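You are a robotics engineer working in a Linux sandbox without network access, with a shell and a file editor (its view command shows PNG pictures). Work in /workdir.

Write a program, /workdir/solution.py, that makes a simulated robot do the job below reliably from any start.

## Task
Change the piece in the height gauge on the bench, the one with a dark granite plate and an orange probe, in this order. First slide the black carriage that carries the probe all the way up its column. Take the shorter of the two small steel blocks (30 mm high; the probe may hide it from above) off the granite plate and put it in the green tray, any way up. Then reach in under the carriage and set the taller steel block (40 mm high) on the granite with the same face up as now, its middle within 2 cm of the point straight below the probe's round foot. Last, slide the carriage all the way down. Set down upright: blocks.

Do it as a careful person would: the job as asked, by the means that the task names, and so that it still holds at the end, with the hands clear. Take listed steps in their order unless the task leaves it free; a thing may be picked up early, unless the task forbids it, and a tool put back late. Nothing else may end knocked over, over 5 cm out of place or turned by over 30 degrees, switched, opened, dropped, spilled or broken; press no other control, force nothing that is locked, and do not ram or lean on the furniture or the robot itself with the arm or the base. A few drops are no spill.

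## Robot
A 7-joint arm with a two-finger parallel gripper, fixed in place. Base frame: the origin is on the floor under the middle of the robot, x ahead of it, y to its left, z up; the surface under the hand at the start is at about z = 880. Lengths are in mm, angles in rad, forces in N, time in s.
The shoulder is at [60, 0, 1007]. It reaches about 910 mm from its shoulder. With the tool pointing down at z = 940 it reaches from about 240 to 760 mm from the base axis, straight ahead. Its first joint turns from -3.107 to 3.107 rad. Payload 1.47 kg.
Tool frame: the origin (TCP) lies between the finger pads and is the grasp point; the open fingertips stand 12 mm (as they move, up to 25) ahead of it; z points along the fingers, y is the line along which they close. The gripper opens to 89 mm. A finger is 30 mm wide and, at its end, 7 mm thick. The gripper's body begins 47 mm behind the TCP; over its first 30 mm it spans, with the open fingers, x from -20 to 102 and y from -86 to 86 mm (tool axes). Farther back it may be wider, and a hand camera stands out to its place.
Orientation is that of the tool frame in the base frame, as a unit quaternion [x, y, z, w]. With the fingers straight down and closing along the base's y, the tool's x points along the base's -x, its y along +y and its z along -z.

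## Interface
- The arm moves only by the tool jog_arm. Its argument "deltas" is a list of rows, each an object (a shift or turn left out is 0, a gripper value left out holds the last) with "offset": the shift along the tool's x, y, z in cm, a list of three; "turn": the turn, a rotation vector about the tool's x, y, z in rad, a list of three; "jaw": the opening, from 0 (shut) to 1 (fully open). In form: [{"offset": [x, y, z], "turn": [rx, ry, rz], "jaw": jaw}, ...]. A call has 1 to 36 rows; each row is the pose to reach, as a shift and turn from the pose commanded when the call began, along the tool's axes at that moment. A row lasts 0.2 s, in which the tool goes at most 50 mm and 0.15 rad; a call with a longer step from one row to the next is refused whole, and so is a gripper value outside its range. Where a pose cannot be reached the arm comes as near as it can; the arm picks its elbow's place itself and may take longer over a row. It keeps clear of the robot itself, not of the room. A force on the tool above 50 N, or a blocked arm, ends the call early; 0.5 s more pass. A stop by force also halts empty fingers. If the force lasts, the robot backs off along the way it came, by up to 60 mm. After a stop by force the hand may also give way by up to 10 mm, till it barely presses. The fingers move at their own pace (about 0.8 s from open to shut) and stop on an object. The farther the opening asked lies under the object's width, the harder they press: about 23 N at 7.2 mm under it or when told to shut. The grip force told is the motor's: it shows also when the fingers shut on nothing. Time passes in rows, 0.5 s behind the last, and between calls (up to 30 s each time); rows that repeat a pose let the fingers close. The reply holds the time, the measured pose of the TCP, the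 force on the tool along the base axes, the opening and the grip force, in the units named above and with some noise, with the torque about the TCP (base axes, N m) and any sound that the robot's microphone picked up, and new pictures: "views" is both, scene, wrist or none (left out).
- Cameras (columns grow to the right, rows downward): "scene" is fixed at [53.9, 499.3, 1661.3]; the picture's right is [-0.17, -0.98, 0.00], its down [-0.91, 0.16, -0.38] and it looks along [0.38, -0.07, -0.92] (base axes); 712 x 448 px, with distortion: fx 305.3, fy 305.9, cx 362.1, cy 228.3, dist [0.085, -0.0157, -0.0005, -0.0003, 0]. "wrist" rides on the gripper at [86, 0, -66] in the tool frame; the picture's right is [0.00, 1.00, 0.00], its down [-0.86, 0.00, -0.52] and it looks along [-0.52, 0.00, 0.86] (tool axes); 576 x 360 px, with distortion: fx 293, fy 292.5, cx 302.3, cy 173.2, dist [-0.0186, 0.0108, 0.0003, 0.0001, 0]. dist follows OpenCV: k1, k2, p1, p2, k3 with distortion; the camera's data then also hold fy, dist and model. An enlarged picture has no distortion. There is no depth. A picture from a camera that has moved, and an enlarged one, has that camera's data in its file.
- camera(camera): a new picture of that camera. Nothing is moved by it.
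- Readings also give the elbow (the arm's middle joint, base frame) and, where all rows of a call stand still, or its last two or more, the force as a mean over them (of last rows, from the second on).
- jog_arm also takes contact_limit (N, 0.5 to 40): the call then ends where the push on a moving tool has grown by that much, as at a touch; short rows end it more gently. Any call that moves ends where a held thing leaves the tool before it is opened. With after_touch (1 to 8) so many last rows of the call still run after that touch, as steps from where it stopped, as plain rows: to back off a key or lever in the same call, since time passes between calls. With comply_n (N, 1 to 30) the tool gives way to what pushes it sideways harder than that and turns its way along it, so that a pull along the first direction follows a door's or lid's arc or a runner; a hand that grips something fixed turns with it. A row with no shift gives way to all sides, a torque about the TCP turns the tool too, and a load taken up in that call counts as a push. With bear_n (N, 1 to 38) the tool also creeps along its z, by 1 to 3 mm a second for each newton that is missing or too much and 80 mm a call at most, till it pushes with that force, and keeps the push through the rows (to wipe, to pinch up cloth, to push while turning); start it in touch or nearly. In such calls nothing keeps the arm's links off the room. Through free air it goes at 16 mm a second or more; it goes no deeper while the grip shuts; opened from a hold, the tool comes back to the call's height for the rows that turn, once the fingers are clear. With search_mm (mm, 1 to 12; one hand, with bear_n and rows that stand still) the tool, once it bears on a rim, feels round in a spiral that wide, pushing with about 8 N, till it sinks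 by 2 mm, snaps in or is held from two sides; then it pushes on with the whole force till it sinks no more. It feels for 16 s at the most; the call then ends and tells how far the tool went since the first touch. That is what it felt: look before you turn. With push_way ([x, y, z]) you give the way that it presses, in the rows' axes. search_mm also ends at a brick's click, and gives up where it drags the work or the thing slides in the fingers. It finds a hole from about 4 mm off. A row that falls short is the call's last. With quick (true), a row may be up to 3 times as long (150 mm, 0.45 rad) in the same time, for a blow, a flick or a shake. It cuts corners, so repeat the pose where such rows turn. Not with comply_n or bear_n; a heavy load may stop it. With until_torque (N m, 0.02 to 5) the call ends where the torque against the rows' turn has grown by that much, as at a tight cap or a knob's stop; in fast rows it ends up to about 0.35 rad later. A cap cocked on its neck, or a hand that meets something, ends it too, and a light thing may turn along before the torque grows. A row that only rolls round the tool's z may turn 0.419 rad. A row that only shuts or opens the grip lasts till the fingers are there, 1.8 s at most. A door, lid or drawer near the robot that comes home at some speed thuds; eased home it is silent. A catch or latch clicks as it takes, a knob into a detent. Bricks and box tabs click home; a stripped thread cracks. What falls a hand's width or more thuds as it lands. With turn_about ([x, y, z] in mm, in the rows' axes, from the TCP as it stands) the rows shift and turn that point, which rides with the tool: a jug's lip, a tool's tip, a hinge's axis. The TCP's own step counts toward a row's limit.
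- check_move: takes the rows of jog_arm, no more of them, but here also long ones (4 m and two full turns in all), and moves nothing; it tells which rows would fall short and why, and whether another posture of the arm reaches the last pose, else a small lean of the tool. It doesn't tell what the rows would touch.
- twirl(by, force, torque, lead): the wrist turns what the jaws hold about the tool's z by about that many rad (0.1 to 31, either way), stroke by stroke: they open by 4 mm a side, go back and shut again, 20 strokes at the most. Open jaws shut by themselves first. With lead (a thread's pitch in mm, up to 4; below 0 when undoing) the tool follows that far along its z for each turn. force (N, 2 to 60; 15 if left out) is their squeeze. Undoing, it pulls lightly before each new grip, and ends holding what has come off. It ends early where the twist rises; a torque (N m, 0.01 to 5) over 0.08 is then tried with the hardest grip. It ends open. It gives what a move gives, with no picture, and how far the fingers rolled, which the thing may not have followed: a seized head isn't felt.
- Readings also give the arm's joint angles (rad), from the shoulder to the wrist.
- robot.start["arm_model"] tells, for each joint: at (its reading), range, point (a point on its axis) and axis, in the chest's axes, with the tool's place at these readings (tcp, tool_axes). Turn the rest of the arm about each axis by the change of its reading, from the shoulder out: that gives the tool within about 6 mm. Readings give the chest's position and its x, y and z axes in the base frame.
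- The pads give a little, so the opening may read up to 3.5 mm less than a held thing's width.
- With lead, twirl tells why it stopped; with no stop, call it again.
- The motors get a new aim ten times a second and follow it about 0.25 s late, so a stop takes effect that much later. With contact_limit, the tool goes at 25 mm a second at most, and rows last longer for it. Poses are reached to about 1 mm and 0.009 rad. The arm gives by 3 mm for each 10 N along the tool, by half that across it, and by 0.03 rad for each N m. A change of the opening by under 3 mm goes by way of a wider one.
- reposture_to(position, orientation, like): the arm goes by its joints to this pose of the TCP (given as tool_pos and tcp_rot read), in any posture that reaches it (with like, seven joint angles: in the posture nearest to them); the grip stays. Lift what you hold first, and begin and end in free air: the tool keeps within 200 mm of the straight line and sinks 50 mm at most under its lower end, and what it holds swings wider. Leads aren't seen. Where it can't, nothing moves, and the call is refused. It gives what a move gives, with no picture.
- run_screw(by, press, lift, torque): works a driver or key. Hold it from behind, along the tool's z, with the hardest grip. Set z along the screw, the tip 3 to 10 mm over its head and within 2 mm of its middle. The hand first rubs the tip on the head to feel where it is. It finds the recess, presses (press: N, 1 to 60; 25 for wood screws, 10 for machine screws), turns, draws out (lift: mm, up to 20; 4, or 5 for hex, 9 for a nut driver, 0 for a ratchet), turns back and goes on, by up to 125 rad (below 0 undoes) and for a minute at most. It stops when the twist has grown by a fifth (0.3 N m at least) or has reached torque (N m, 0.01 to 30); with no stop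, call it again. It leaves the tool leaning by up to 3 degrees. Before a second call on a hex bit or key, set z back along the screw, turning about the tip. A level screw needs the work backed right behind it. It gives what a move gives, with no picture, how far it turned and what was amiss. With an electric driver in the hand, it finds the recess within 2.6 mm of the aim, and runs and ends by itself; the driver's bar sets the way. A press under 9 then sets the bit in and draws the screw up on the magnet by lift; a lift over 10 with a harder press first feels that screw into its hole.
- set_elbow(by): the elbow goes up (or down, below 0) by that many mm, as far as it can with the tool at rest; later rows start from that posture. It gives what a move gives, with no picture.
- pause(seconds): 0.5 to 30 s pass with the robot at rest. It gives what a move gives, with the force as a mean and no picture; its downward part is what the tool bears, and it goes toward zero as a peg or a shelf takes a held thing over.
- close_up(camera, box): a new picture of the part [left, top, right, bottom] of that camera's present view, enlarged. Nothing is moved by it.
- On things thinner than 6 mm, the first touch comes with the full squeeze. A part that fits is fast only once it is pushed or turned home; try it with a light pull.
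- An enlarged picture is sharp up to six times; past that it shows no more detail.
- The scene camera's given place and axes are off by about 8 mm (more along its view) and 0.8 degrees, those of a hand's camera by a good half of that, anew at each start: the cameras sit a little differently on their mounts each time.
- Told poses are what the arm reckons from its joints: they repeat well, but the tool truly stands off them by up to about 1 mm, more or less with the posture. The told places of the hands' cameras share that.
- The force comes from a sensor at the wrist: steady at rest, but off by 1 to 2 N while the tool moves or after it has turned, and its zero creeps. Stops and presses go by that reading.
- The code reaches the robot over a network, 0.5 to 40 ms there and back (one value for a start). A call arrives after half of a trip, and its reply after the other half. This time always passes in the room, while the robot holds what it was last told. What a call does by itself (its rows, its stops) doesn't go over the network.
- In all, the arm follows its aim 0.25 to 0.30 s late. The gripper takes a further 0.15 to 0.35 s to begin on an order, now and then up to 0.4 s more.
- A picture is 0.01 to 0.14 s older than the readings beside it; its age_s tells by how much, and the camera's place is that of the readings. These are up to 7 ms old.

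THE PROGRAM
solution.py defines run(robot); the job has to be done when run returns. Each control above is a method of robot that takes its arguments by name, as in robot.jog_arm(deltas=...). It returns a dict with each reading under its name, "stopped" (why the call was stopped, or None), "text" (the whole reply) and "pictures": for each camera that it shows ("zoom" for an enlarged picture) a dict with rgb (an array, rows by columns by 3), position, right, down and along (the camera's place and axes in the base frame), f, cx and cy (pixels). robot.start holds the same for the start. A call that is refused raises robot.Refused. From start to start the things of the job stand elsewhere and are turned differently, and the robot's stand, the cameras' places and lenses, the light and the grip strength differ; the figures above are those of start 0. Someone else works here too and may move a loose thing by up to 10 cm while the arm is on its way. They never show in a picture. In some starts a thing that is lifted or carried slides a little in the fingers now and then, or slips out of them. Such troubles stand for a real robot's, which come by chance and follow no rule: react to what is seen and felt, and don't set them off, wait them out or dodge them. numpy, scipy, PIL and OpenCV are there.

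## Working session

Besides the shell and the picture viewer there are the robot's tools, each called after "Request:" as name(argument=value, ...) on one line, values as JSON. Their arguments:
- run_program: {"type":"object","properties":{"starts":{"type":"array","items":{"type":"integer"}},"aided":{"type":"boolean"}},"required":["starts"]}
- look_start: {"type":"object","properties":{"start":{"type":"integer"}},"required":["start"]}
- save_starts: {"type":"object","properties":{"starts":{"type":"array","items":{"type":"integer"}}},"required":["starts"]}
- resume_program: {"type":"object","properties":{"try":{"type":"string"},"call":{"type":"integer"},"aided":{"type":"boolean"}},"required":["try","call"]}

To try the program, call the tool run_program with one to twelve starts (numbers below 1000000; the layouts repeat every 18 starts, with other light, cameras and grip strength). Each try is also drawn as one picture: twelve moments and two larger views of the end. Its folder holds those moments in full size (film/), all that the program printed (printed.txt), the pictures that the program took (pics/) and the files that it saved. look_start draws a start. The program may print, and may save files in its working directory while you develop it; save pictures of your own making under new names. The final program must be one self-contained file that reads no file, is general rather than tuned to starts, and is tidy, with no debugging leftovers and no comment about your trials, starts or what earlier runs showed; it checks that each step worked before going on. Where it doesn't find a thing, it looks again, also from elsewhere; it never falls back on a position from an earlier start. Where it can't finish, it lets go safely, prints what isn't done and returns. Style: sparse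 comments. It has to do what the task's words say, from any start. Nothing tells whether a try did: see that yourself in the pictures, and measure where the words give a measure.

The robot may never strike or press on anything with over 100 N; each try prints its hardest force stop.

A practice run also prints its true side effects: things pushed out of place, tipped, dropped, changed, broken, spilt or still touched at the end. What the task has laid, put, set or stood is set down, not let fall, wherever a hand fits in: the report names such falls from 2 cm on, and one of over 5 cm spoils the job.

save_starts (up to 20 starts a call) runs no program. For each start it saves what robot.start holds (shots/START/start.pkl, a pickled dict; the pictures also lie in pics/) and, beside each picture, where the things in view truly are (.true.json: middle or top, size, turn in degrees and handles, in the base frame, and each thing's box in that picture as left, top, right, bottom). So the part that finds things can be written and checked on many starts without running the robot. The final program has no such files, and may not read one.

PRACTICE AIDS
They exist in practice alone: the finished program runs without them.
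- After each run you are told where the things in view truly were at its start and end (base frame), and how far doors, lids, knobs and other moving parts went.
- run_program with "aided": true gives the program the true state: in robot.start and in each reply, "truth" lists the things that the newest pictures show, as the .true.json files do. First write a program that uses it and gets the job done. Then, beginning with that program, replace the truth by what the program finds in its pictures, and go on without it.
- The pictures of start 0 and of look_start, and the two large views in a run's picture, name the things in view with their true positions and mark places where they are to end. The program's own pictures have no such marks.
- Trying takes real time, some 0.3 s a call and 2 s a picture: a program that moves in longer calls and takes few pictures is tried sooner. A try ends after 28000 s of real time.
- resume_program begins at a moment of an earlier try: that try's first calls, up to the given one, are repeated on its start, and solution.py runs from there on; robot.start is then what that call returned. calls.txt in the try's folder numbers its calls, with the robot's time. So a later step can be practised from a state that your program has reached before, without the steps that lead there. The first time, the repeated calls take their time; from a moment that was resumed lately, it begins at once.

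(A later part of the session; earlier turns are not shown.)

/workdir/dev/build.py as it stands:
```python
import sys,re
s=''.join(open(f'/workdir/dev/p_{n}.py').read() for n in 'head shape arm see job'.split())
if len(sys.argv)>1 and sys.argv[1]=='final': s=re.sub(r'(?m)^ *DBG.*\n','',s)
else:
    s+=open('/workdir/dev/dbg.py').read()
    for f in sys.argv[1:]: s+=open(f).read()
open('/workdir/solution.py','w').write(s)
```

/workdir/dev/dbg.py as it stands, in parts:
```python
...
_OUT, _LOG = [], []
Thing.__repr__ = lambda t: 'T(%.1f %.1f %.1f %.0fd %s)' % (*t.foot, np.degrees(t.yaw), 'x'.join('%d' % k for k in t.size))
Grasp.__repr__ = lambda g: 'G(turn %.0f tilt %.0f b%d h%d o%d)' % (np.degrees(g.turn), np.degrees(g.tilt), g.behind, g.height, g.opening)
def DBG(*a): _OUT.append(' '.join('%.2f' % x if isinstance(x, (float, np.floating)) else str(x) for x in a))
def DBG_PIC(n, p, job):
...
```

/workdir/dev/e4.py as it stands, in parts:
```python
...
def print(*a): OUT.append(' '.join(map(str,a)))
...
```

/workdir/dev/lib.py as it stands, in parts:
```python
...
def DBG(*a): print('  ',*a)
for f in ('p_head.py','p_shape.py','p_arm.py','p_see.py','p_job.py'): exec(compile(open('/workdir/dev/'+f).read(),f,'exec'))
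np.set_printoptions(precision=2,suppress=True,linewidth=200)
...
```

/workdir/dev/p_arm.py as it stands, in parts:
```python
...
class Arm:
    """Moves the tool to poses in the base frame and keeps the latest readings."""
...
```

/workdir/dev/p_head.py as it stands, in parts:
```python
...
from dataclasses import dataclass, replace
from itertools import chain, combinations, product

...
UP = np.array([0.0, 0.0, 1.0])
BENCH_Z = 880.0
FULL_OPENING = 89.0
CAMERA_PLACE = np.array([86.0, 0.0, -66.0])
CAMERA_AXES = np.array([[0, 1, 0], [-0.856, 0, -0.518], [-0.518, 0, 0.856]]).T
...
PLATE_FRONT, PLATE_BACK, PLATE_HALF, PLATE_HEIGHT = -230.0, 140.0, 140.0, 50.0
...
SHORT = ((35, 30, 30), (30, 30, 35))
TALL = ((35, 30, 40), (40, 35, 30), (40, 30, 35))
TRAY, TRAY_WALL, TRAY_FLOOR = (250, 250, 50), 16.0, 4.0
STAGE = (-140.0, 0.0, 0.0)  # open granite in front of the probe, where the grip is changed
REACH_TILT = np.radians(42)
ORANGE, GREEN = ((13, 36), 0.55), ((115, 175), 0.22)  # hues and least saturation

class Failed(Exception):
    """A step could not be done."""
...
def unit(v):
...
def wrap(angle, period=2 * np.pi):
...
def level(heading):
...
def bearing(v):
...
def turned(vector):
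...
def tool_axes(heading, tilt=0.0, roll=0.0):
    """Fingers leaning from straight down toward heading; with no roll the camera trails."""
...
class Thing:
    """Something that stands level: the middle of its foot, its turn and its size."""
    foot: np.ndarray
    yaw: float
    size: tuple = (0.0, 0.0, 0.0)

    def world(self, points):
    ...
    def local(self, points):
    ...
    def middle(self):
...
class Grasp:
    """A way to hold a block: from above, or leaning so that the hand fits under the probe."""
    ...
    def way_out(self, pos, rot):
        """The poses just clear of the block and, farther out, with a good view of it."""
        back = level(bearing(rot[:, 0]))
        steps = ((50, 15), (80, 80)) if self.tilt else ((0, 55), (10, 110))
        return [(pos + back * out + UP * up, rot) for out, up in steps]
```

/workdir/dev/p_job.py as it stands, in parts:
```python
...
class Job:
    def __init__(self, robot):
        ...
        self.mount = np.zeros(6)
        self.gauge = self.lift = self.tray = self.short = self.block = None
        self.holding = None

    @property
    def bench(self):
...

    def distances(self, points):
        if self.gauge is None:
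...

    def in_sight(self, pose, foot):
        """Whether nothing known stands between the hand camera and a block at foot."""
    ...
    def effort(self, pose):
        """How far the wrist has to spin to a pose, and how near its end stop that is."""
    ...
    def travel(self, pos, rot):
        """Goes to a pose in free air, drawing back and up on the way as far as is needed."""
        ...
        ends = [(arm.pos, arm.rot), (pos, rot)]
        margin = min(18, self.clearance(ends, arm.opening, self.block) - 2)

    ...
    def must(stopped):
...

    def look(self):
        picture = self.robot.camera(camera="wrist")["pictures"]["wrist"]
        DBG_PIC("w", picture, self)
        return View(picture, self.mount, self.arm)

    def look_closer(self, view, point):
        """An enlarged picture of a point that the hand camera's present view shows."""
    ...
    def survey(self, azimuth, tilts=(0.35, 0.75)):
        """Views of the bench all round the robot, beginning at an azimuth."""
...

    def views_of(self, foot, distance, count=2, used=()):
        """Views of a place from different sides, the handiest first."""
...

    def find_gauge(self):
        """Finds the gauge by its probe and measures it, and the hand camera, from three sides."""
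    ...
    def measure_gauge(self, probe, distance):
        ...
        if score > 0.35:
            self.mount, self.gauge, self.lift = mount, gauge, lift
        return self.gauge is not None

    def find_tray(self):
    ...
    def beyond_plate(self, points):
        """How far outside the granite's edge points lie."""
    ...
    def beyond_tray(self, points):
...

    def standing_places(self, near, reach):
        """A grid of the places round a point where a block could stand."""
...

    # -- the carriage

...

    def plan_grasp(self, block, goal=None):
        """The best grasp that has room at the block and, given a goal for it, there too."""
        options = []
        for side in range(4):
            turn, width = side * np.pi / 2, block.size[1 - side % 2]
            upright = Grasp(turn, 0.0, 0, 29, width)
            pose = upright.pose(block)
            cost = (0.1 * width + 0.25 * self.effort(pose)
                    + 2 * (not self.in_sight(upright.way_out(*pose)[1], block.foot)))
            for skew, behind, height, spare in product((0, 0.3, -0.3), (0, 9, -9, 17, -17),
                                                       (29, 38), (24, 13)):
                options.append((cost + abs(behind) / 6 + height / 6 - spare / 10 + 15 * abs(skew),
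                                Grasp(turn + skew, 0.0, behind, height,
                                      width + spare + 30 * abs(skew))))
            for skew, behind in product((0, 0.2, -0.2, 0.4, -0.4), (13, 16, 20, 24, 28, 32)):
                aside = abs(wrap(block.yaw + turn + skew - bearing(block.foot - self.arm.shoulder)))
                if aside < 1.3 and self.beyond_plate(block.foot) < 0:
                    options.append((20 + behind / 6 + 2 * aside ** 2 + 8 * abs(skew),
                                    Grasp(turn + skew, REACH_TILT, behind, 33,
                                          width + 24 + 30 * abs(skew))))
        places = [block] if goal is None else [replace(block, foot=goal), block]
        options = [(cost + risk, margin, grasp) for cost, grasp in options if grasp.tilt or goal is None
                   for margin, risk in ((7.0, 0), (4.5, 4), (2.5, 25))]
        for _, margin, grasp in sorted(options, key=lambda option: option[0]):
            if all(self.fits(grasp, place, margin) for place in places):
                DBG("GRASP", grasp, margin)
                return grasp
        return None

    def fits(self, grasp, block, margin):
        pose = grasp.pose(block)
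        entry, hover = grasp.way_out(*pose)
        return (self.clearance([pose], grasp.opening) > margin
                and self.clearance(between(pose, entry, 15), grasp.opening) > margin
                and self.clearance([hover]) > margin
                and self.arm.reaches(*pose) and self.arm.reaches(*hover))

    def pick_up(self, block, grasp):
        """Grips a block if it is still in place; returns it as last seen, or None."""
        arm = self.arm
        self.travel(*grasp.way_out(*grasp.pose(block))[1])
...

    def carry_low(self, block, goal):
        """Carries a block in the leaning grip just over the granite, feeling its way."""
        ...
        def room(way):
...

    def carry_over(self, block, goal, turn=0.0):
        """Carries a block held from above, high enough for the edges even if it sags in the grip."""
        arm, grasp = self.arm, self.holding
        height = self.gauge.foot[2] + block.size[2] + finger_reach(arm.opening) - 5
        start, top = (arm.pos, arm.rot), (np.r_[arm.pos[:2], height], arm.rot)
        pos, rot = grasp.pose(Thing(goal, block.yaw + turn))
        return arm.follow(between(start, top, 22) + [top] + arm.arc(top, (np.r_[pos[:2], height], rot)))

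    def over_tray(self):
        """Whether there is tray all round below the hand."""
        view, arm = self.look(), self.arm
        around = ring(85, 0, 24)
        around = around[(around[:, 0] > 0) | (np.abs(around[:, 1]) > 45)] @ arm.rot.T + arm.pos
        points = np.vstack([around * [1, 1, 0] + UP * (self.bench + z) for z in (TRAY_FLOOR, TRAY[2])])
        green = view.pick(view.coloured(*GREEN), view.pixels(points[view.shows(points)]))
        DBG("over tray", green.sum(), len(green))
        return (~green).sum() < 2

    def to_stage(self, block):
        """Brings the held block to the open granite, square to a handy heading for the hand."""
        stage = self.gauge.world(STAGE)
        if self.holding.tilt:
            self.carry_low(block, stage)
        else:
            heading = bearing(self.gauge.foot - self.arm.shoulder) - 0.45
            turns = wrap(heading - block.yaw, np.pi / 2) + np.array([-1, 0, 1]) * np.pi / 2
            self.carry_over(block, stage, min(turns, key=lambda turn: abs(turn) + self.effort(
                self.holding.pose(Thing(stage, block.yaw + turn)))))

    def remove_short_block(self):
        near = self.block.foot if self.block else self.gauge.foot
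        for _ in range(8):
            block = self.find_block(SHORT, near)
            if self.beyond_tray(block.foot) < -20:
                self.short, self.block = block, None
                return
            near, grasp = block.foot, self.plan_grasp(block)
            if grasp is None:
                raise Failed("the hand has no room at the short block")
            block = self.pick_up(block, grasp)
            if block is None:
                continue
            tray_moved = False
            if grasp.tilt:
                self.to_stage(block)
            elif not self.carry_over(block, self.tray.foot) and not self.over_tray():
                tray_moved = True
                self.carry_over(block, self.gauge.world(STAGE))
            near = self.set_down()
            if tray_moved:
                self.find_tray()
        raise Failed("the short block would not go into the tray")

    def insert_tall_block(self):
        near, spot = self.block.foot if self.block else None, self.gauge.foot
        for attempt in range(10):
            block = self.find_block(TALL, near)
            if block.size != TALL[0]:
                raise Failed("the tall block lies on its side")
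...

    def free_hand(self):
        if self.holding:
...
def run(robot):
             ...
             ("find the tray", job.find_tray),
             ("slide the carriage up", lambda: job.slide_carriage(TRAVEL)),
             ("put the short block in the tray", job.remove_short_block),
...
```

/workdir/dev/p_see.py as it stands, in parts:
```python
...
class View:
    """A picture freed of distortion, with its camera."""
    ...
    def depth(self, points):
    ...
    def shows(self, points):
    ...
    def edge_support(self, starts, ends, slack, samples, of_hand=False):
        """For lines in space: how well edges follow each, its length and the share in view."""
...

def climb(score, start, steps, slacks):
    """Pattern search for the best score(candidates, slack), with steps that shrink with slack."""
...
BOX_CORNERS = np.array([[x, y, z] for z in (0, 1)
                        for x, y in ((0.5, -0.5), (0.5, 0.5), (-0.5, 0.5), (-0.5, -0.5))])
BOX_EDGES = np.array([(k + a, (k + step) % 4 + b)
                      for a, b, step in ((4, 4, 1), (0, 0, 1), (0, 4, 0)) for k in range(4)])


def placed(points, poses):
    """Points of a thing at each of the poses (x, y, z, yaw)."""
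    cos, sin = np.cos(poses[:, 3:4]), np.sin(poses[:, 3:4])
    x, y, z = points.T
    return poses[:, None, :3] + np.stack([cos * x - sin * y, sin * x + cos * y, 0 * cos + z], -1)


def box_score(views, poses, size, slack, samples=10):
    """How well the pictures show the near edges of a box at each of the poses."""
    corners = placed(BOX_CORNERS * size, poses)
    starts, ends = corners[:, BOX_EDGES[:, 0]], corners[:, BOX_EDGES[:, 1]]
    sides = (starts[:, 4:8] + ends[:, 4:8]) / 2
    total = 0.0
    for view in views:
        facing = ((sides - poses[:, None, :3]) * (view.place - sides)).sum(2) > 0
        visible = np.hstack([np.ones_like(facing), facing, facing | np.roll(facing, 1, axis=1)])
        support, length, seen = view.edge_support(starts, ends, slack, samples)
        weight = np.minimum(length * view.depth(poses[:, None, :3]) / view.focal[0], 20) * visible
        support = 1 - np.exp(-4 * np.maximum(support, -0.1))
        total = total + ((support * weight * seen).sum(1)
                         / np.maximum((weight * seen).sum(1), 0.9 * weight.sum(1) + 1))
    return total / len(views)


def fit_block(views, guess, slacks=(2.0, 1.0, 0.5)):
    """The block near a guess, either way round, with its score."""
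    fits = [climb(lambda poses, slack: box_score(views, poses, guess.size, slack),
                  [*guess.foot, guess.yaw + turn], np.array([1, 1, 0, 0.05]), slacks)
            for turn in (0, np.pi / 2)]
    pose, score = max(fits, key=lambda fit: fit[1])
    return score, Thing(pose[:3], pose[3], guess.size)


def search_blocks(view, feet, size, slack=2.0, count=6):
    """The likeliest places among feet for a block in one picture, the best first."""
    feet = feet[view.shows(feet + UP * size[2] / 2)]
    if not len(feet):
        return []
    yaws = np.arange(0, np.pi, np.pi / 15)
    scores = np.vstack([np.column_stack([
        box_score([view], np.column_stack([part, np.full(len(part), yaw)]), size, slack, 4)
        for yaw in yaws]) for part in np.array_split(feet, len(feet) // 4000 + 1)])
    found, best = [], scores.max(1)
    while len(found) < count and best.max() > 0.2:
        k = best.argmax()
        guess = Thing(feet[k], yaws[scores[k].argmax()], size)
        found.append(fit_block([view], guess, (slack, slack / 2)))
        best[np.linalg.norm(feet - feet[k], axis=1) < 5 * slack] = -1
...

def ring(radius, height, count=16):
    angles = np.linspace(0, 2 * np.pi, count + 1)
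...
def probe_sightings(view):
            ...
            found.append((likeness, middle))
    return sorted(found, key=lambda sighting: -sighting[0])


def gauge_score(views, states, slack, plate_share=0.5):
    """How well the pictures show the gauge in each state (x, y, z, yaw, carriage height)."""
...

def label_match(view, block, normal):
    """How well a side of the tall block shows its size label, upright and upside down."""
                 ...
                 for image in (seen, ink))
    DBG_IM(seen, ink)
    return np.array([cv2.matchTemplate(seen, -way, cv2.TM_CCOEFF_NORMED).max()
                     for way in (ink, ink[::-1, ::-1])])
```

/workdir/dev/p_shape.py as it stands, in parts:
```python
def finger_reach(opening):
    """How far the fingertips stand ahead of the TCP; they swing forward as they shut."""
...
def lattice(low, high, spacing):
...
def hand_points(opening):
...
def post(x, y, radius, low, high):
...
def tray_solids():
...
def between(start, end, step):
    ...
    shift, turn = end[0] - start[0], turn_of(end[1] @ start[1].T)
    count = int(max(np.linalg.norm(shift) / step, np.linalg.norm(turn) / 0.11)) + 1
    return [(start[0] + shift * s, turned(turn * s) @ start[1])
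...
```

View /workdir/pics/t.png

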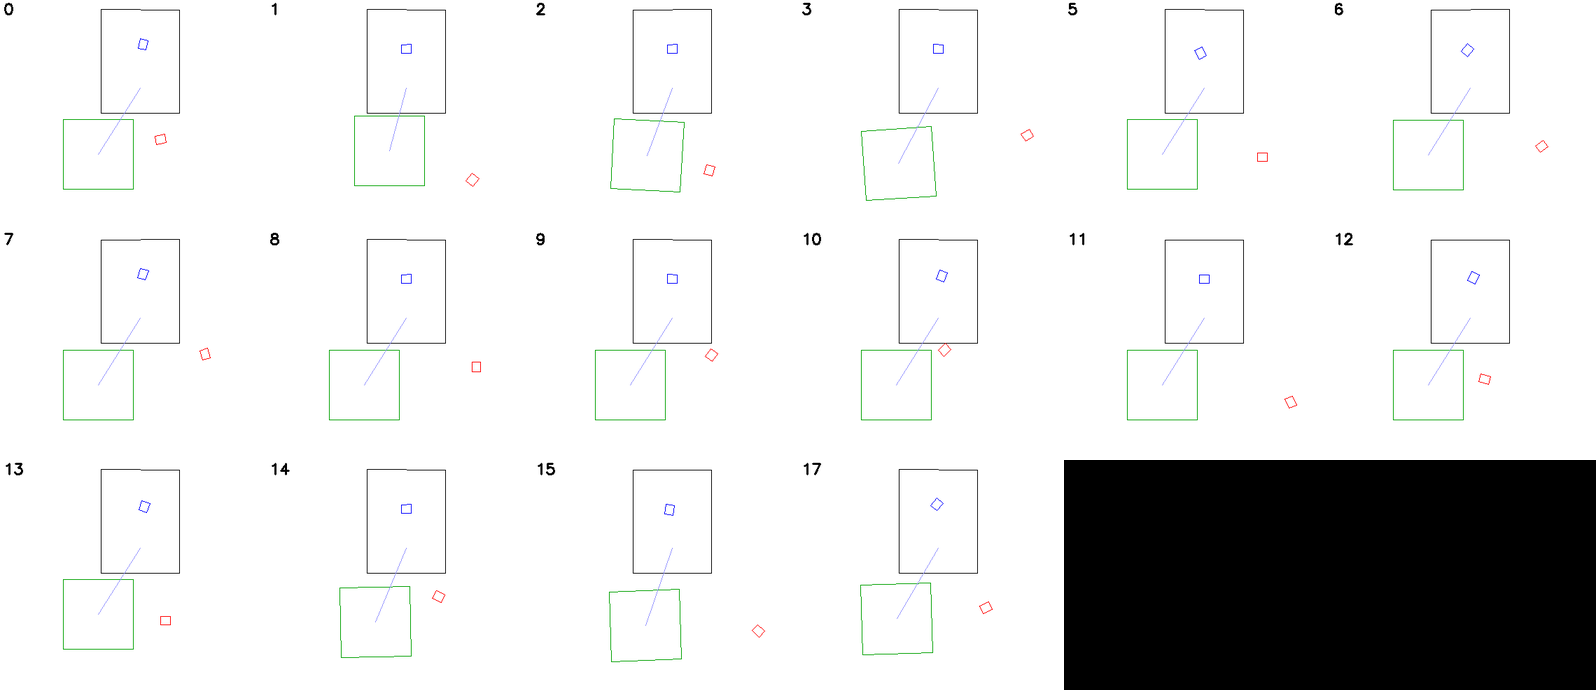

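```bash
cd /workdir/dev && cp -r /workdir/dev /workdir/dev_bak1 && python3 - <<'E'
def sub(s,a,b,new):
    i=s.index(a); j=s.index(b,i) if b else len(s)
    return s[:i]+new+s[j:]
s=open('p_head.py').read()
s=s.replace("from itertools import chain, combinations, product","from itertools import chain, combinations, permutations, product")
s=s.replace("STAGE = (-140.0, 0.0, 0.0)","STAGE = (-150.0, 0.0, 0.0)")
s=s.replace("REACH_TILT = np.radians(42)\n","REACH_TILT, REACH_HEIGHT = np.radians(42), 33.0\n")
s=s.replace('''    """Something that stands level: the middle of its foot, its turn and its size."""
    foot: np.ndarray
    yaw: float
    size: tuple = (0.0, 0.0, 0.0)
''','''    """A thing's foot, turn and size; a block may also slant about its middle."""
    foot: np.ndarray
    yaw: float
    size: tuple = (0.0, 0.0, 0.0)
    slant: float = 0.0
''')
s=s.replace("if self.tilt else ((0, 55), (10, 110))","if self.tilt > 0 else ((0, 55), (10, 110))")
s=s.replace('''        return [(pos + back * out + UP * up, rot) for out, up in steps]
''','''        return [(pos + back * out + UP * up, rot) for out, up in steps]

    def tipped(self, block):
        """What a leaning grasp becomes once the block has been tipped forward by a quarter turn."""
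        return replace(self, tilt=self.tilt - np.pi / 2, behind=block.size[2] / 2 - self.height)
''')
open('p_head.py','w').write(s)

s=open('p_shape.py').read()
s=s.replace("np.linalg.norm(turn) / 0.11","np.linalg.norm(turn) / 0.125")
open('p_shape.py','w').write(s)

s=open('p_see.py').read()
s=sub(s,"def placed(","def ring(",'''def box_score(views, poses, size, slack, samples=10):
    """How well the pictures show the near edges of a box at each pose (x, y, z, yaw, slant)."""
    axes = Rotation.from_euler("ZY", poses[:, 3:]).as_matrix()
    middles = poses[:, None, :3] + UP * size[2] / 2
    shape = (BOX_CORNERS - UP / 2) * size
    corners = middles + shape @ axes.transpose(0, 2, 1)
    starts, ends = corners[:, BOX_EDGES[:, 0]], corners[:, BOX_EDGES[:, 1]]
    halfway = shape[BOX_EDGES].mean(1)
    total = 0.0
    for view in views:
        visible = ((view.place - middles) @ axes * halfway > halfway ** 2).any(2)
        support, length, seen = view.edge_support(starts, ends, slack, samples)
        weight = np.minimum(length * view.depth(middles) / view.focal[0], 20) * visible
        support = 1 - np.exp(-4 * np.maximum(support, -0.1))
        total = total + ((support * weight * seen).sum(1)
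                         / np.maximum((weight * seen).sum(1), 0.9 * weight.sum(1) + 1))
    return total / len(views)


def fit_block(views, guess, slacks, steps=(1, 1, 0, 0.05, 0)):
    """The block near a guess, with its score."""
    pose, score = climb(lambda poses, slack: box_score(views, poses, guess.size, slack),
                        [*guess.foot, guess.yaw, guess.slant], np.array(steps), slacks)
    return score, Thing(pose[:3], pose[3], guess.size, pose[4])


def search_blocks(view, feet, size, slack, count, slants=(0.0,)):
    """The likeliest places among feet for a block in one picture, the best first."""
    feet = feet[view.shows(feet + UP * size[2] / 2)]
    if not len(feet):
        return []
    turns = list(product(np.arange(0, np.pi, np.pi / 15), slants))
    scores = np.vstack([np.column_stack([
        box_score([view], np.hstack([part, np.tile(turn, (len(part), 1))]), size, slack, 4)
        for turn in turns]) for part in np.array_split(feet, len(feet) // 4000 + 1)])
    found, best = [], scores.max(1)
    while len(found) < count and best.max() > 0.2:
        k = best.argmax()
        yaw, slant = turns[scores[k].argmax()]
        found.append(best_first(fit_block([view], Thing(feet[k], yaw + turn, size, slant),
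                                          (slack, slack / 2)) for turn in (0, np.pi / 2))[0])
        best[np.linalg.norm(feet - feet[k], axis=1) < 5 * slack] = -1
    return best_first(found)


def standing_fits(view, foot, sizes):
    feet = foot + lattice((-15, -15, 0), (15, 15, 0), 1.5)
    return best_first(fit for size in sizes for fit in search_blocks(view, feet, size, 1.0, 3))


def agreed_fits(fits, others):
    """Fits from two views, paired and scored down by how much they differ."""
    for (score, a), (other_score, b) in product(fits, others):
        if a.size == b.size:
            turn = wrap(b.yaw - a.yaw, np.pi / 2 if a.size[0] == a.size[1] else np.pi)
            yield ((score + other_score - abs(turn)) / 2 - np.linalg.norm(a.foot - b.foot) / 50,
                   Thing((a.foot + b.foot) / 2, a.yaw + turn / 2, a.size))


def perched_fits(views, foot, size):
    """Fits in two views for a block at any height and slant."""
    feet = foot + lattice((-16, -16, 0), (16, 16, 0), 2)
    for sides in sorted(set(permutations(size))):
        for _, guess in search_blocks(views[0], feet, sides, 1.5, 2, SLANTS):
            along = guess.foot + np.outer(np.arange(-40, 60), unit(guess.middle - views[0].place))
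            poses = np.hstack([along, np.tile([guess.yaw, guess.slant], (len(along), 1))])
            guess.foot = along[box_score(views, poses, sides, 1.5).argmax()]
            yield fit_block(views, guess, (1.5, 0.8), (1, 1, 1, 0.05, 0.05))


'''+s[s.index("def label_match"):].replace("    DBG_IM(seen, ink)\n","").rstrip()+"\n\n\n")
s=s[:s.rindex("def label_match")].rstrip()+"\n\n\n"
s=s.replace('''def gauge_score(''','''def placed(points, poses):
    """Points of a thing at each of the poses (x, y, z, yaw)."""
    cos, sin = np.cos(poses[:, 3:4]), np.sin(poses[:, 3:4])
    x, y, z = points.T
    return poses[:, None, :3] + np.stack([cos * x - sin * y, sin * x + cos * y, 0 * cos + z], -1)


def gauge_score(''')
s=s.replace("    return sorted(found, key=lambda sighting: -sighting[0])","    return best_first(found)")
s=s.replace('''def climb(''','''def best_first(fits):
    return sorted(fits, key=lambda fit: -fit[0])


def climb(''')
s=s.replace('''for k in range(4)])

''','''for k in range(4)])
SLANTS = np.radians(np.arange(-45, 46, 15))

''',1)
open('p_see.py','w').write(s)

s=open('p_job.py').read()
s=sub(s,"        self.gauge = self.lift","    @property",'''        self.gauge = self.lift = self.tray = None
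        self.places = {}  # where each block, SHORT or TALL, was last
        self.kind = TALL  # the block being worked on
        self.holding = None
        self.fallen = False

''')
s=sub(s,"    def distances(","    def in_sight(",'''    def distances(self, points, both_blocks=False):
        if self.gauge is None:
            return points[:, 2] - BENCH_Z
        gaps = [distance_to(gauge_solids(self.lift), self.gauge.local(points))]
        if self.tray:
            gaps.append(distance_to(tray_solids(), self.tray.local(points)))
        gaps += [distance_to([post(0, 0, 25, 0, 42)], points - foot)
                 for kind, foot in self.places.items() if both_blocks or kind != self.kind]
        return np.min(gaps, axis=0)

    def clearance(self, poses, opening=FULL_OPENING, both_blocks=False):
        hand, least = hand_points(opening), np.inf
        for pos, rot in poses:
            least = min(least, self.distances(pos + hand @ rot.T, both_blocks).min())
            if least < 0:
                break
        return least

''')
s=s.replace("arm.opening, self.block)","arm.opening, both_blocks=True)")
s=s.replace('''    def look(self):
''','''    def look(self):
        # Pictures lag behind the readings, so the arm has to be at rest.
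        self.arm.note(self.robot.pause(seconds=0.5), self.arm.rot)
''')
s=sub(s,"    def views_of(","    def find_gauge(",'''    def views_of(self, foot, distance, count=2, wanted=lambda sight: True):
        """Views of a place from different sides, the handiest first."""
        outward, hand, used = bearing(foot - self.arm.shoulder), hand_points(FULL_OPENING), []
        poses = [(tilt * (3 + abs(turn)),
                  camera_pose(foot + UP * 15, tool_axes(outward + turn, tilt, roll), distance))
                 for turn, tilt, roll in product((0, -0.5, 0.5, -1.5, 1.5), (0.1, 0.3, 0.55),
                                                 np.radians(np.arange(-180, 180, 30)))]
        for _ in range(count):
            for _, pose in sorted(poses, key=lambda item: item[0] + self.effort(item[1])):
                sight = pose[1] @ CAMERA_AXES[:, 2]
                if (wanted(sight) and all(sight @ other < 0.8 for other in used)
                        and pose[0][2] + (hand @ pose[1][2]).min() > self.bench + 110
                        and self.in_sight(pose, foot) and self.clearance([pose]) > 20
                        and self.arm.reaches(*pose, bend=0.9)):
                    used.append(sight)
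                    self.travel(*pose)
                    yield self.look()
                    break

''')
s=s.replace('''            self.mount, self.gauge, self.lift = mount, gauge, lift
''','''            self.mount, self.gauge, self.lift = mount, gauge, lift
            self.places[SHORT] = gauge.foot
''')
s=sub(s,"    def standing_places(","    # -- the carriage",'''    def ground(self, points):
        return (self.bench + PLATE_HEIGHT * (self.beyond_plate(points) < 0)
                + TRAY_FLOOR * (self.beyond_tray(points) < 0))

    def resting_places(self, near, reach, perched):
        """A grid of the places round a point where the block could stand, or be caught on an edge."""
        feet = near + lattice((-reach, -reach, 0), (reach, reach, 0), 3.0 if reach < 200 else 4.0)
        plate, tray = self.beyond_plate(feet), self.beyond_tray(feet)
        if perched:
            feet[:, 2] = self.gauge.foot[2] - 20
            free = (np.abs(plate - 15) < 20) | (np.abs(tray + 5) < 35)
        else:
            feet[:, 2] = self.ground(feet)
            free = ((plate < 0) | (plate > 10)) & ((tray < -15) | (tray > 0))
        other = self.places[SHORT if self.kind == TALL else TALL]
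        free &= np.linalg.norm((feet - other)[:, :2], axis=1) > 28
        return feet[free & (np.linalg.norm(feet - self.arm.shoulder, axis=1) < 880)]

    def identify(self, view, guess, perched):
        """Measures what looks like the block from two sides; None if it is something else."""
        views = [self.look_closer(view, guess.middle)]
        fits = best_first(perched_fits(views, guess.foot, guess.size) if perched
                          else standing_fits(views[0], guess.foot, SHORT + TALL))
        if not fits or fits[0][0] < 0.65:
            DBG("rejected", fits[:1])
            return None
        first = unit(guess.middle - view.place)
        for apart in (0.75, 0.92):
            if len(views) == 1:
                views += [self.look_closer(other, guess.middle) for other
                          in self.views_of(guess.foot, 260, 1, lambda sight: sight @ first < apart)]
        if perched:
            fits = best_first(perched_fits(views, guess.foot, guess.size))
            DBG("PERCHED", len(views), [(round(float(s), 2), b) for s, b in fits[:3]])
            return fits[0][1] if fits[0][0] > 0.62 else None
        expected = self.kind if self.fallen else self.kind[:1]
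        fits = best_first((score + 0.08 * (block.size in expected), block) for score, block
                          in agreed_fits(fits, standing_fits(views[-1], guess.foot, SHORT + TALL)))
        DBG("BLOCK", *fits[0], len(views), [round(max([s for s, b in fits if b.size == size], default=0), 2) for size in SHORT + TALL])
        return fits[0][1] if fits and fits[0][0] > 0.68 and fits[0][1].size in self.kind else None

    def spot_block(self, view, near, reach, perched=False):
        feet, tried = self.resting_places(near, reach, perched), []
        slants = SLANTS if perched else (0.0,)
        for score, guess in search_blocks(view, feet, self.kind[0], 2.0, 10, slants):
            if score < 0.45 or len(tried) == 3:
                break
            if all(np.linalg.norm(guess.foot - other) > 15 for other in tried):
                tried.append(guess.foot)
                DBG("candidate", score, guess)
                if np.linalg.norm(view.tool_pos - self.arm.pos) > 2:
                    self.travel(view.tool_pos, view.tool_rot)
                block = self.identify(view, guess, perched)
                if block:
                    return block
        return None

    def block_sightings(self):
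        """Looks from here, then round where the block should be, then all over the bench."""
        arm, near = self.arm, self.places.get(self.kind)
        if near is not None:
            seen = (near - arm.pos) @ arm.rot - CAMERA_PLACE
            if (np.linalg.norm(seen) < 280 and unit(seen) @ CAMERA_AXES[:, 2] > 0.92
                    and self.in_sight((arm.pos, arm.rot), near)):
                yield self.spot_block(self.look(), near, 60)
            for view in self.views_of(near, 260, 3):
                yield self.spot_block(view, near, 150)
                yield self.spot_block(view, near, 120, perched=True)
        azimuth = bearing(self.gauge.foot - arm.shoulder)
        azimuth += 0.45 * np.sign(azimuth - bearing(self.tray.foot - arm.shoulder))
        for view in self.survey(azimuth):
            yield self.spot_block(view, arm.shoulder, 880)

    def find_block(self, kind):
        self.kind = kind
        block = next(filter(None, self.block_sightings()), None)
        if block is None:
            raise Failed("the block was not found")
        self.places[kind] = block.foot
        return block

    def right_way_up(self, block):
        """Whether the label on the tall block reads upright; None if it was not seen."""
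        normals = [level(block.yaw + side * np.pi / 2) for side in (-1, 1)]
        normals.sort(key=lambda normal: normal @ self.arm.rot @ CAMERA_AXES[:, 2])
        for facing, normal in product((0.45, 0.65), normals):
            for view in self.views_of(block.foot, 220, 1, lambda sight: -sight @ normal > facing):
                close = self.look_closer(view, block.middle)
                upright, inverted = label_match(close, fit_block([close], block, (1, 0.5))[1], normal)
                DBG("LABEL", facing, upright, inverted)
                if max(upright, inverted) > 0.45 and abs(upright - inverted) > 0.12:
                    return bool(upright > inverted)
        return None

''')
s=sub(s,"    def plan_grasp(","    def fits(",'''    def plan_grasp(self, block, goal=None):
        """The best grasp that has room at the block and, given a goal under the probe, there too."""
        options, slanted = [], abs(block.slant) > 0.15
        for side in (0, 2) if slanted else range(4):
            turn, width = side * np.pi / 2, block.size[1 - side % 2]
            upright = Grasp(turn, 0.0, 0, 29, width)
            pose = upright.pose(block)
            cost = (0.1 * width + 0.25 * self.effort(pose)
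                    + 2 * (not self.in_sight(upright.way_out(*pose)[1], block.foot)))
            for skew, behind, height, spare in product((0, 0.3, -0.3), (0, 9, -9, 17, -17),
                                                       (29, 38, 45), (24, 13)):
                if goal is None and height < block.size[2] + 10 + 6 * slanted:
                    options.append((cost + abs(behind) / 6 + height / 6 - spare / 10 + 15 * abs(skew),
                                    Grasp(turn + skew, 0.0, behind, height,
                                          width + spare + 30 * abs(skew))))
            for skew, behind in product((0, 0.2, -0.2, 0.4, -0.4), (13, 16, 20, 24, 28, 32)):
                aside = abs(wrap(block.yaw + turn + skew - bearing(block.foot - self.arm.shoulder)))
                if aside < 1.3 and self.beyond_plate(block.foot) < -20:
                    options.append((20 + behind / 6 + 2 * aside ** 2 + 8 * abs(skew),
                                    Grasp(turn + skew, REACH_TILT, behind, REACH_HEIGHT,
                                          width + 24 + 30 * abs(skew))))
        places = [block] if goal is None else [replace(block, foot=goal), block]
        options = [(cost + risk, margin, grasp) for cost, grasp in options
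                   for margin, risk in ((7.0, 0), (4.5, 4), (2.0, 25))]
        for _, margin, grasp in sorted(options, key=lambda option: option[0]):
            if all(self.fits(grasp, place, margin) for place in places):
                DBG("GRASP", grasp, margin)
                return grasp
        return None

    def plan_tip(self, block):
        """A grasp for tipping the tall block to the left, end over end, if it lies right for that."""
        for side in range(4) if block.size == TALL[0] else (0, 2):
            length, width = block.size[side % 2], block.size[1 - side % 2]
            grasp = Grasp(side * np.pi / 2, REACH_TILT, REACH_HEIGHT - length / 2, REACH_HEIGHT,
                          width + 24)
            if (abs(wrap(block.yaw + grasp.turn - self.gauge.yaw - np.pi / 2)) < 0.8
                    and self.fits(grasp, block, 7) and self.fits(grasp.tipped(block), block, 7)):
                DBG("TIP", grasp)
                return grasp
        return None

''')
s=sub(s,"    def pick_up(","    def carry_low(",'''    def confirm(self, view, block, least_score):
        """The block as a view shows it, if that is where it was."""
        score, seen = fit_block([view], block, (1.5, 0.7))
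        DBG("CONFIRM", least_score, score, seen.foot - block.foot, np.degrees(seen.yaw - block.yaw))
        if not self.in_sight((self.arm.pos, self.arm.rot), block.foot):
            least_score -= 0.2
        still = np.linalg.norm(seen.foot - block.foot) < 7 and abs(seen.yaw - block.yaw) < 0.2
        return seen if still and score > least_score else None

    def pick_up(self, block, grasp):
        """Grips a block if it is still in place; returns it as last seen, or None."""
        arm = self.arm
        if grasp is None:
            raise Failed("the hand has no room at the block")
        self.travel(*grasp.way_out(*grasp.pose(block))[1])
        seen = self.confirm(self.look_closer(self.look(), block.middle), block, 0.5)
        if seen is None:
            return None
        trust = 0.3 if grasp.tilt else 0.7
        block = replace(block, foot=block.foot + trust * (seen.foot - block.foot),
                        yaw=block.yaw + trust * (seen.yaw - block.yaw))
        pose = grasp.pose(block)
        entry, hover = grasp.way_out(*pose)
        arm.grip(grasp.opening)
        self.must(arm.through([entry], 20))
        arm.settle(*entry)
        if self.confirm(self.look(), block, 0.35) and not arm.through([pose], 4, contact_limit=6):
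            arm.grip(0)
            if 25 < arm.opening < 43:
                self.holding = grasp
                return block
            arm.grip(max(grasp.opening, arm.opening + 10))
        self.withdraw(entry, hover)
        return None

    def withdraw(self, entry, hover):
        arm = self.arm
        self.must(arm.follow(between((arm.pos, arm.rot), entry, 12) + between(entry, hover, 25)))
        arm.grip(FULL_OPENING)

    def set_down(self):
        """Lowers the held block until it rests and lets go; notes if it has slipped out instead."""
        arm, grasp = self.arm, self.holding
        foot = arm.pos - level(bearing(arm.rot[:, 0])) * grasp.behind
        foot[2] = self.ground(foot)
        if arm.opening > 20:
            rest = np.r_[arm.pos[:2], foot[2] + grasp.height]
            start, path = (arm.pos, arm.rot), []
            for above, step in ((36, 4.0), (9, 2.5), (-7, 1.3)):
                if start[0][2] > rest[2] + above:
                    path += between(start, (rest + UP * above, arm.rot), step)
                    start = path[-1]
            arm.follow(path, contact_limit=5)
        else:
            back = self.places[self.kind] - foot
            foot += back * min(1.0, 70 / (np.linalg.norm(back) + 1))
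            foot[2] = self.gauge.foot[2]
        self.fallen |= arm.opening < 20
        self.places[self.kind], self.holding = foot, None
        arm.grip(max(grasp.opening, arm.opening + 10))
        self.withdraw(*grasp.way_out(arm.pos, arm.rot))

''')
s=sub(s,"    def carry_over(","    def over_tray(",'''    def carry_over(self, block, goal, turn=0.0):
        """Carries a block held from above: low, but clear of edges even if it sags in the grip."""
        arm = self.arm
        pos, rot = self.holding.pose(Thing(goal, block.yaw + turn))
        low = (arm.pos + UP * 12, arm.rot)
        way = [low] + arm.arc(low, (np.r_[pos[:2], low[0][2]], rot))
        if abs(self.ground(arm.pos) - self.ground(goal)) > 1 or block.slant:
            points = np.array([pose[0] for pose in way])
            free = np.minimum(self.beyond_plate(points), self.beyond_tray(points)) > 50
            rise = max(0, free.argmin() - 1)
            height = (self.gauge.foot[2] + finger_reach(arm.opening) + block.size[2] - 5
                      + 20 * abs(block.slant))
            high = [(np.r_[pos[:2], height], rot) for pos, rot in way[rise:]]
            way = way[:rise + 1] + between(way[rise], high[0], 22) + high
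        return arm.through(way, 40)

    def tip_over(self, block):
        """Turns the held block forward by a quarter turn, its lowest edge just over the granite."""
        grasp = self.holding
        pos, rot = grasp.pose(block)
        ahead, half = level(block.yaw + grasp.turn), grasp.height - grasp.behind
        edge, poses = block.foot + ahead * half, []
        for part in np.linspace(0, 1, 18):
            turn = turned(np.cross(UP, ahead) * part * np.pi / 2)
            pivot = edge + UP * 6 - ahead * part * (half + block.size[2] / 2)
            poses.append((pivot + turn @ (pos - edge), turn @ rot))
        self.holding = grasp.tipped(block)
        self.arm.through(poses, contact_limit=15)

''')
s=sub(s,"    def to_stage(","    def free_hand(",'''    def to_stage(self, block):
        """Brings the held block to the open granite, turned to suit the next grasp."""
        grasp, stage = self.holding, self.gauge.world(STAGE)
        if grasp.tilt:
            self.carry_low(block, stage)
            return
        if block.size[2] == TALL[0][2]:
            heading, period = bearing(self.gauge.foot - self.arm.shoulder) - 0.45, np.pi / 2
        else:
            heading, period = self.gauge.yaw + np.pi / 2, np.pi

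        def cost(turn):
            there = Thing(stage, block.yaw + turn)
            return abs(turn) + self.effort(grasp.pose(there)) + 20 * (not self.fits(grasp, there, 7))

        turns = wrap(heading - block.yaw, period) + np.array([-1, 0, 1]) * period
        self.carry_over(block, stage, min(turns, key=cost))

    def remove_short_block(self):
        for attempt in range(10):
            block = self.find_block(SHORT)
            in_tray = self.beyond_tray(block.foot) < -18 and block.foot[2] < self.bench + 20
            # A block that fell into the tray is set down afresh where the fingers have room.
            grasp = None if in_tray and (attempt > 5 or not self.fallen) else self.plan_grasp(block)
            self.fallen = False
            if in_tray and grasp is None:
                return
            block = self.pick_up(block, grasp)
            if block is None:
                continue
            tray_moved = False
            if grasp.tilt:
                self.to_stage(block)
            elif not (self.carry_over(block, self.tray.foot) or in_tray or self.over_tray()):
                tray_moved = True
                self.carry_over(block, self.gauge.world(STAGE))
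            self.set_down()
            if tray_moved or self.fallen:
                self.find_tray()
        raise Failed("the short block would not go into the tray")

    def insert_tall_block(self):
        spot, toppled = self.gauge.foot, self.fallen
        for attempt in range(16):
            block = self.find_block(TALL)
            DBG("TALL at", self.gauge.local(block.foot), self.fallen)
            staged = np.linalg.norm(block.foot - self.gauge.world(STAGE)) < 40
            if block.size != TALL[0] or block.slant:
                self.fallen = toppled = True
            elif self.fallen and staged:
                upright = self.right_way_up(block)
                self.fallen = toppled = toppled if upright is None else not upright
            direct = None
            if not self.fallen and self.beyond_plate(block.foot) < 0:
                if np.linalg.norm(block.foot - spot) < (8 if attempt < 5 else 13):
                    return
                direct = self.plan_grasp(block, spot)
            tipping = self.plan_tip(block) if self.fallen and staged else None
            block = self.pick_up(block, direct or tipping or self.plan_grasp(block))
            if block is None:
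                continue
            if direct:
                self.carry_low(block, spot)
            elif tipping:
                self.tip_over(block)
            else:
                self.to_stage(block)
            self.set_down()
        raise Failed("the tall block would not go under the probe")

''')
s=s.replace('''             ("slide the carriage up"''','''             ("find the tall block", lambda: job.find_block(TALL)),
             ("slide the carriage up"''')
open('p_job.py','w').write(s)
s=open('dbg.py').read()
s=s.replace("%.0fd %s)' % (*t.foot, np.degrees(t.yaw), 'x'.join('%d' % k for k in t.size))","%.0fd %s%s)' % (*t.foot, np.degrees(t.yaw), 'x'.join('%d' % k for k in t.size), ' slant %.0f' % np.degrees(t.slant) if t.slant else '')")
open('dbg.py','w').write(s)
E
python3 t10.py | sed -n '1p;10p'; python3 build.py; python3 -m pyflakes ../solution.py
```

```text
0 [ 16. -11.] [' -15 t42 b28 h33 o54 sk0.0 c8.8', '-107 t 0 b 0 h29 o59 sk0.0 c13.1', ' -73 t 0 b 0 h29 o54 sk0.0 c12.2', ' -26 t42 b13 h33 o54 sk0.0 c10.9'] 1.4
10 [ 11. -13.] [' -16 t42 b24 h33 o54 sk0.0 c8.2', ' 163 t 0 b 0 h29 o54 sk0.0 c12.2', ' -35 t 0 b17 h38 o43 sk0.0 c5.1', ' -24 t42 b13 h33 o54 sk0.0 c10.9'] 2.1
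python3.13: No module named pyflakes
```

```bash
cd /workdir/dev && cat > x_drop.py <<'E'

_co = Job.carry_over; _done = set()
def _drop(self, block, goal, turn=0.0):
    if self.kind in _done: return _co(self, block, goal, turn)
    _done.add(self.kind); arm = self.arm
    rng = np.random.default_rng(int(self.robot.start["pictures"]["scene"]["rgb"].sum()) + len(_done))
    d = rng.uniform(3, 22) if self.kind == SHORT else rng.uniform(1, 14)
    pts = block.foot + np.linspace(0, 1, 400)[:, None] * (goal - block.foot)
    p = pts[np.abs(self.beyond_plate(pts) - d).argmin()]
    pos, rot = self.holding.pose(Thing(np.r_[p[:2], self.gauge.foot[2] + block.size[2] - 10], block.yaw + turn / 2))
    arm.through([(np.r_[arm.pos[:2], pos[2]], arm.rot), (pos, rot)], 25)
    DBG("TESTDROP", d, p); arm.grip(60); arm.grip(0)
    return "dropped"
Job.carry_over = _drop
E
cat >> dbg.py <<'E'
_note = Arm.note
_lc = Job.look_closer
def _look(self):
    self.arm.note(self.robot.pause(seconds=0.5), self.arm.rot)
    r = self.robot.camera(camera="wrist"); DBG_PIC("w", r["pictures"]["wrist"], self)
    t = r.get("truth")
    if t:
        t = t["things"] if isinstance(t, dict) else t
        b = [x for x in t if x["name"] == "setting block"]; _LOG[-1][2]["truth"] = b
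        DBG("truth", [(x["centre"], x.get("yaw"), x.get("foot_top_z")) for x in b])
    return View(r["pictures"]["wrist"], self.mount, self.arm)
Job.look = _look
E
python3 build.py x_drop.py; python3 - <<'E'
import json
print([t for t in json.load(open('/workdir/shots/0/pics/000_scene.true.json'))['things'] if t['name']=='setting block'][0])
import pickle
L=pickle.load(open('/workdir/runs/005_start6/log.pkl','rb')); print(type(L[0][2]), str(L[0][2])[:200])
E
```

```text
{'name': 'setting block', 'centre': [570.0, 555.0, 945.0], 'size': [35.0, 30.0, 30.0], 'yaw': 32.0, 'tilt': 0, 'foot_top_z': [930.0, 960.0], 'box': [306, 164, 319, 174]}
<class 'dict'> {'probe carriage': {'name': 'probe carriage', 'centre': [526.0, -664.0, 1107.0], 'handles': [[587.0, -629.0, 1110.0]], 'moves': 'slides', 'axis': [0.0, 0.0, -1.0], 'now': 40.0, 'shut_open': [0.0, 90.0
```

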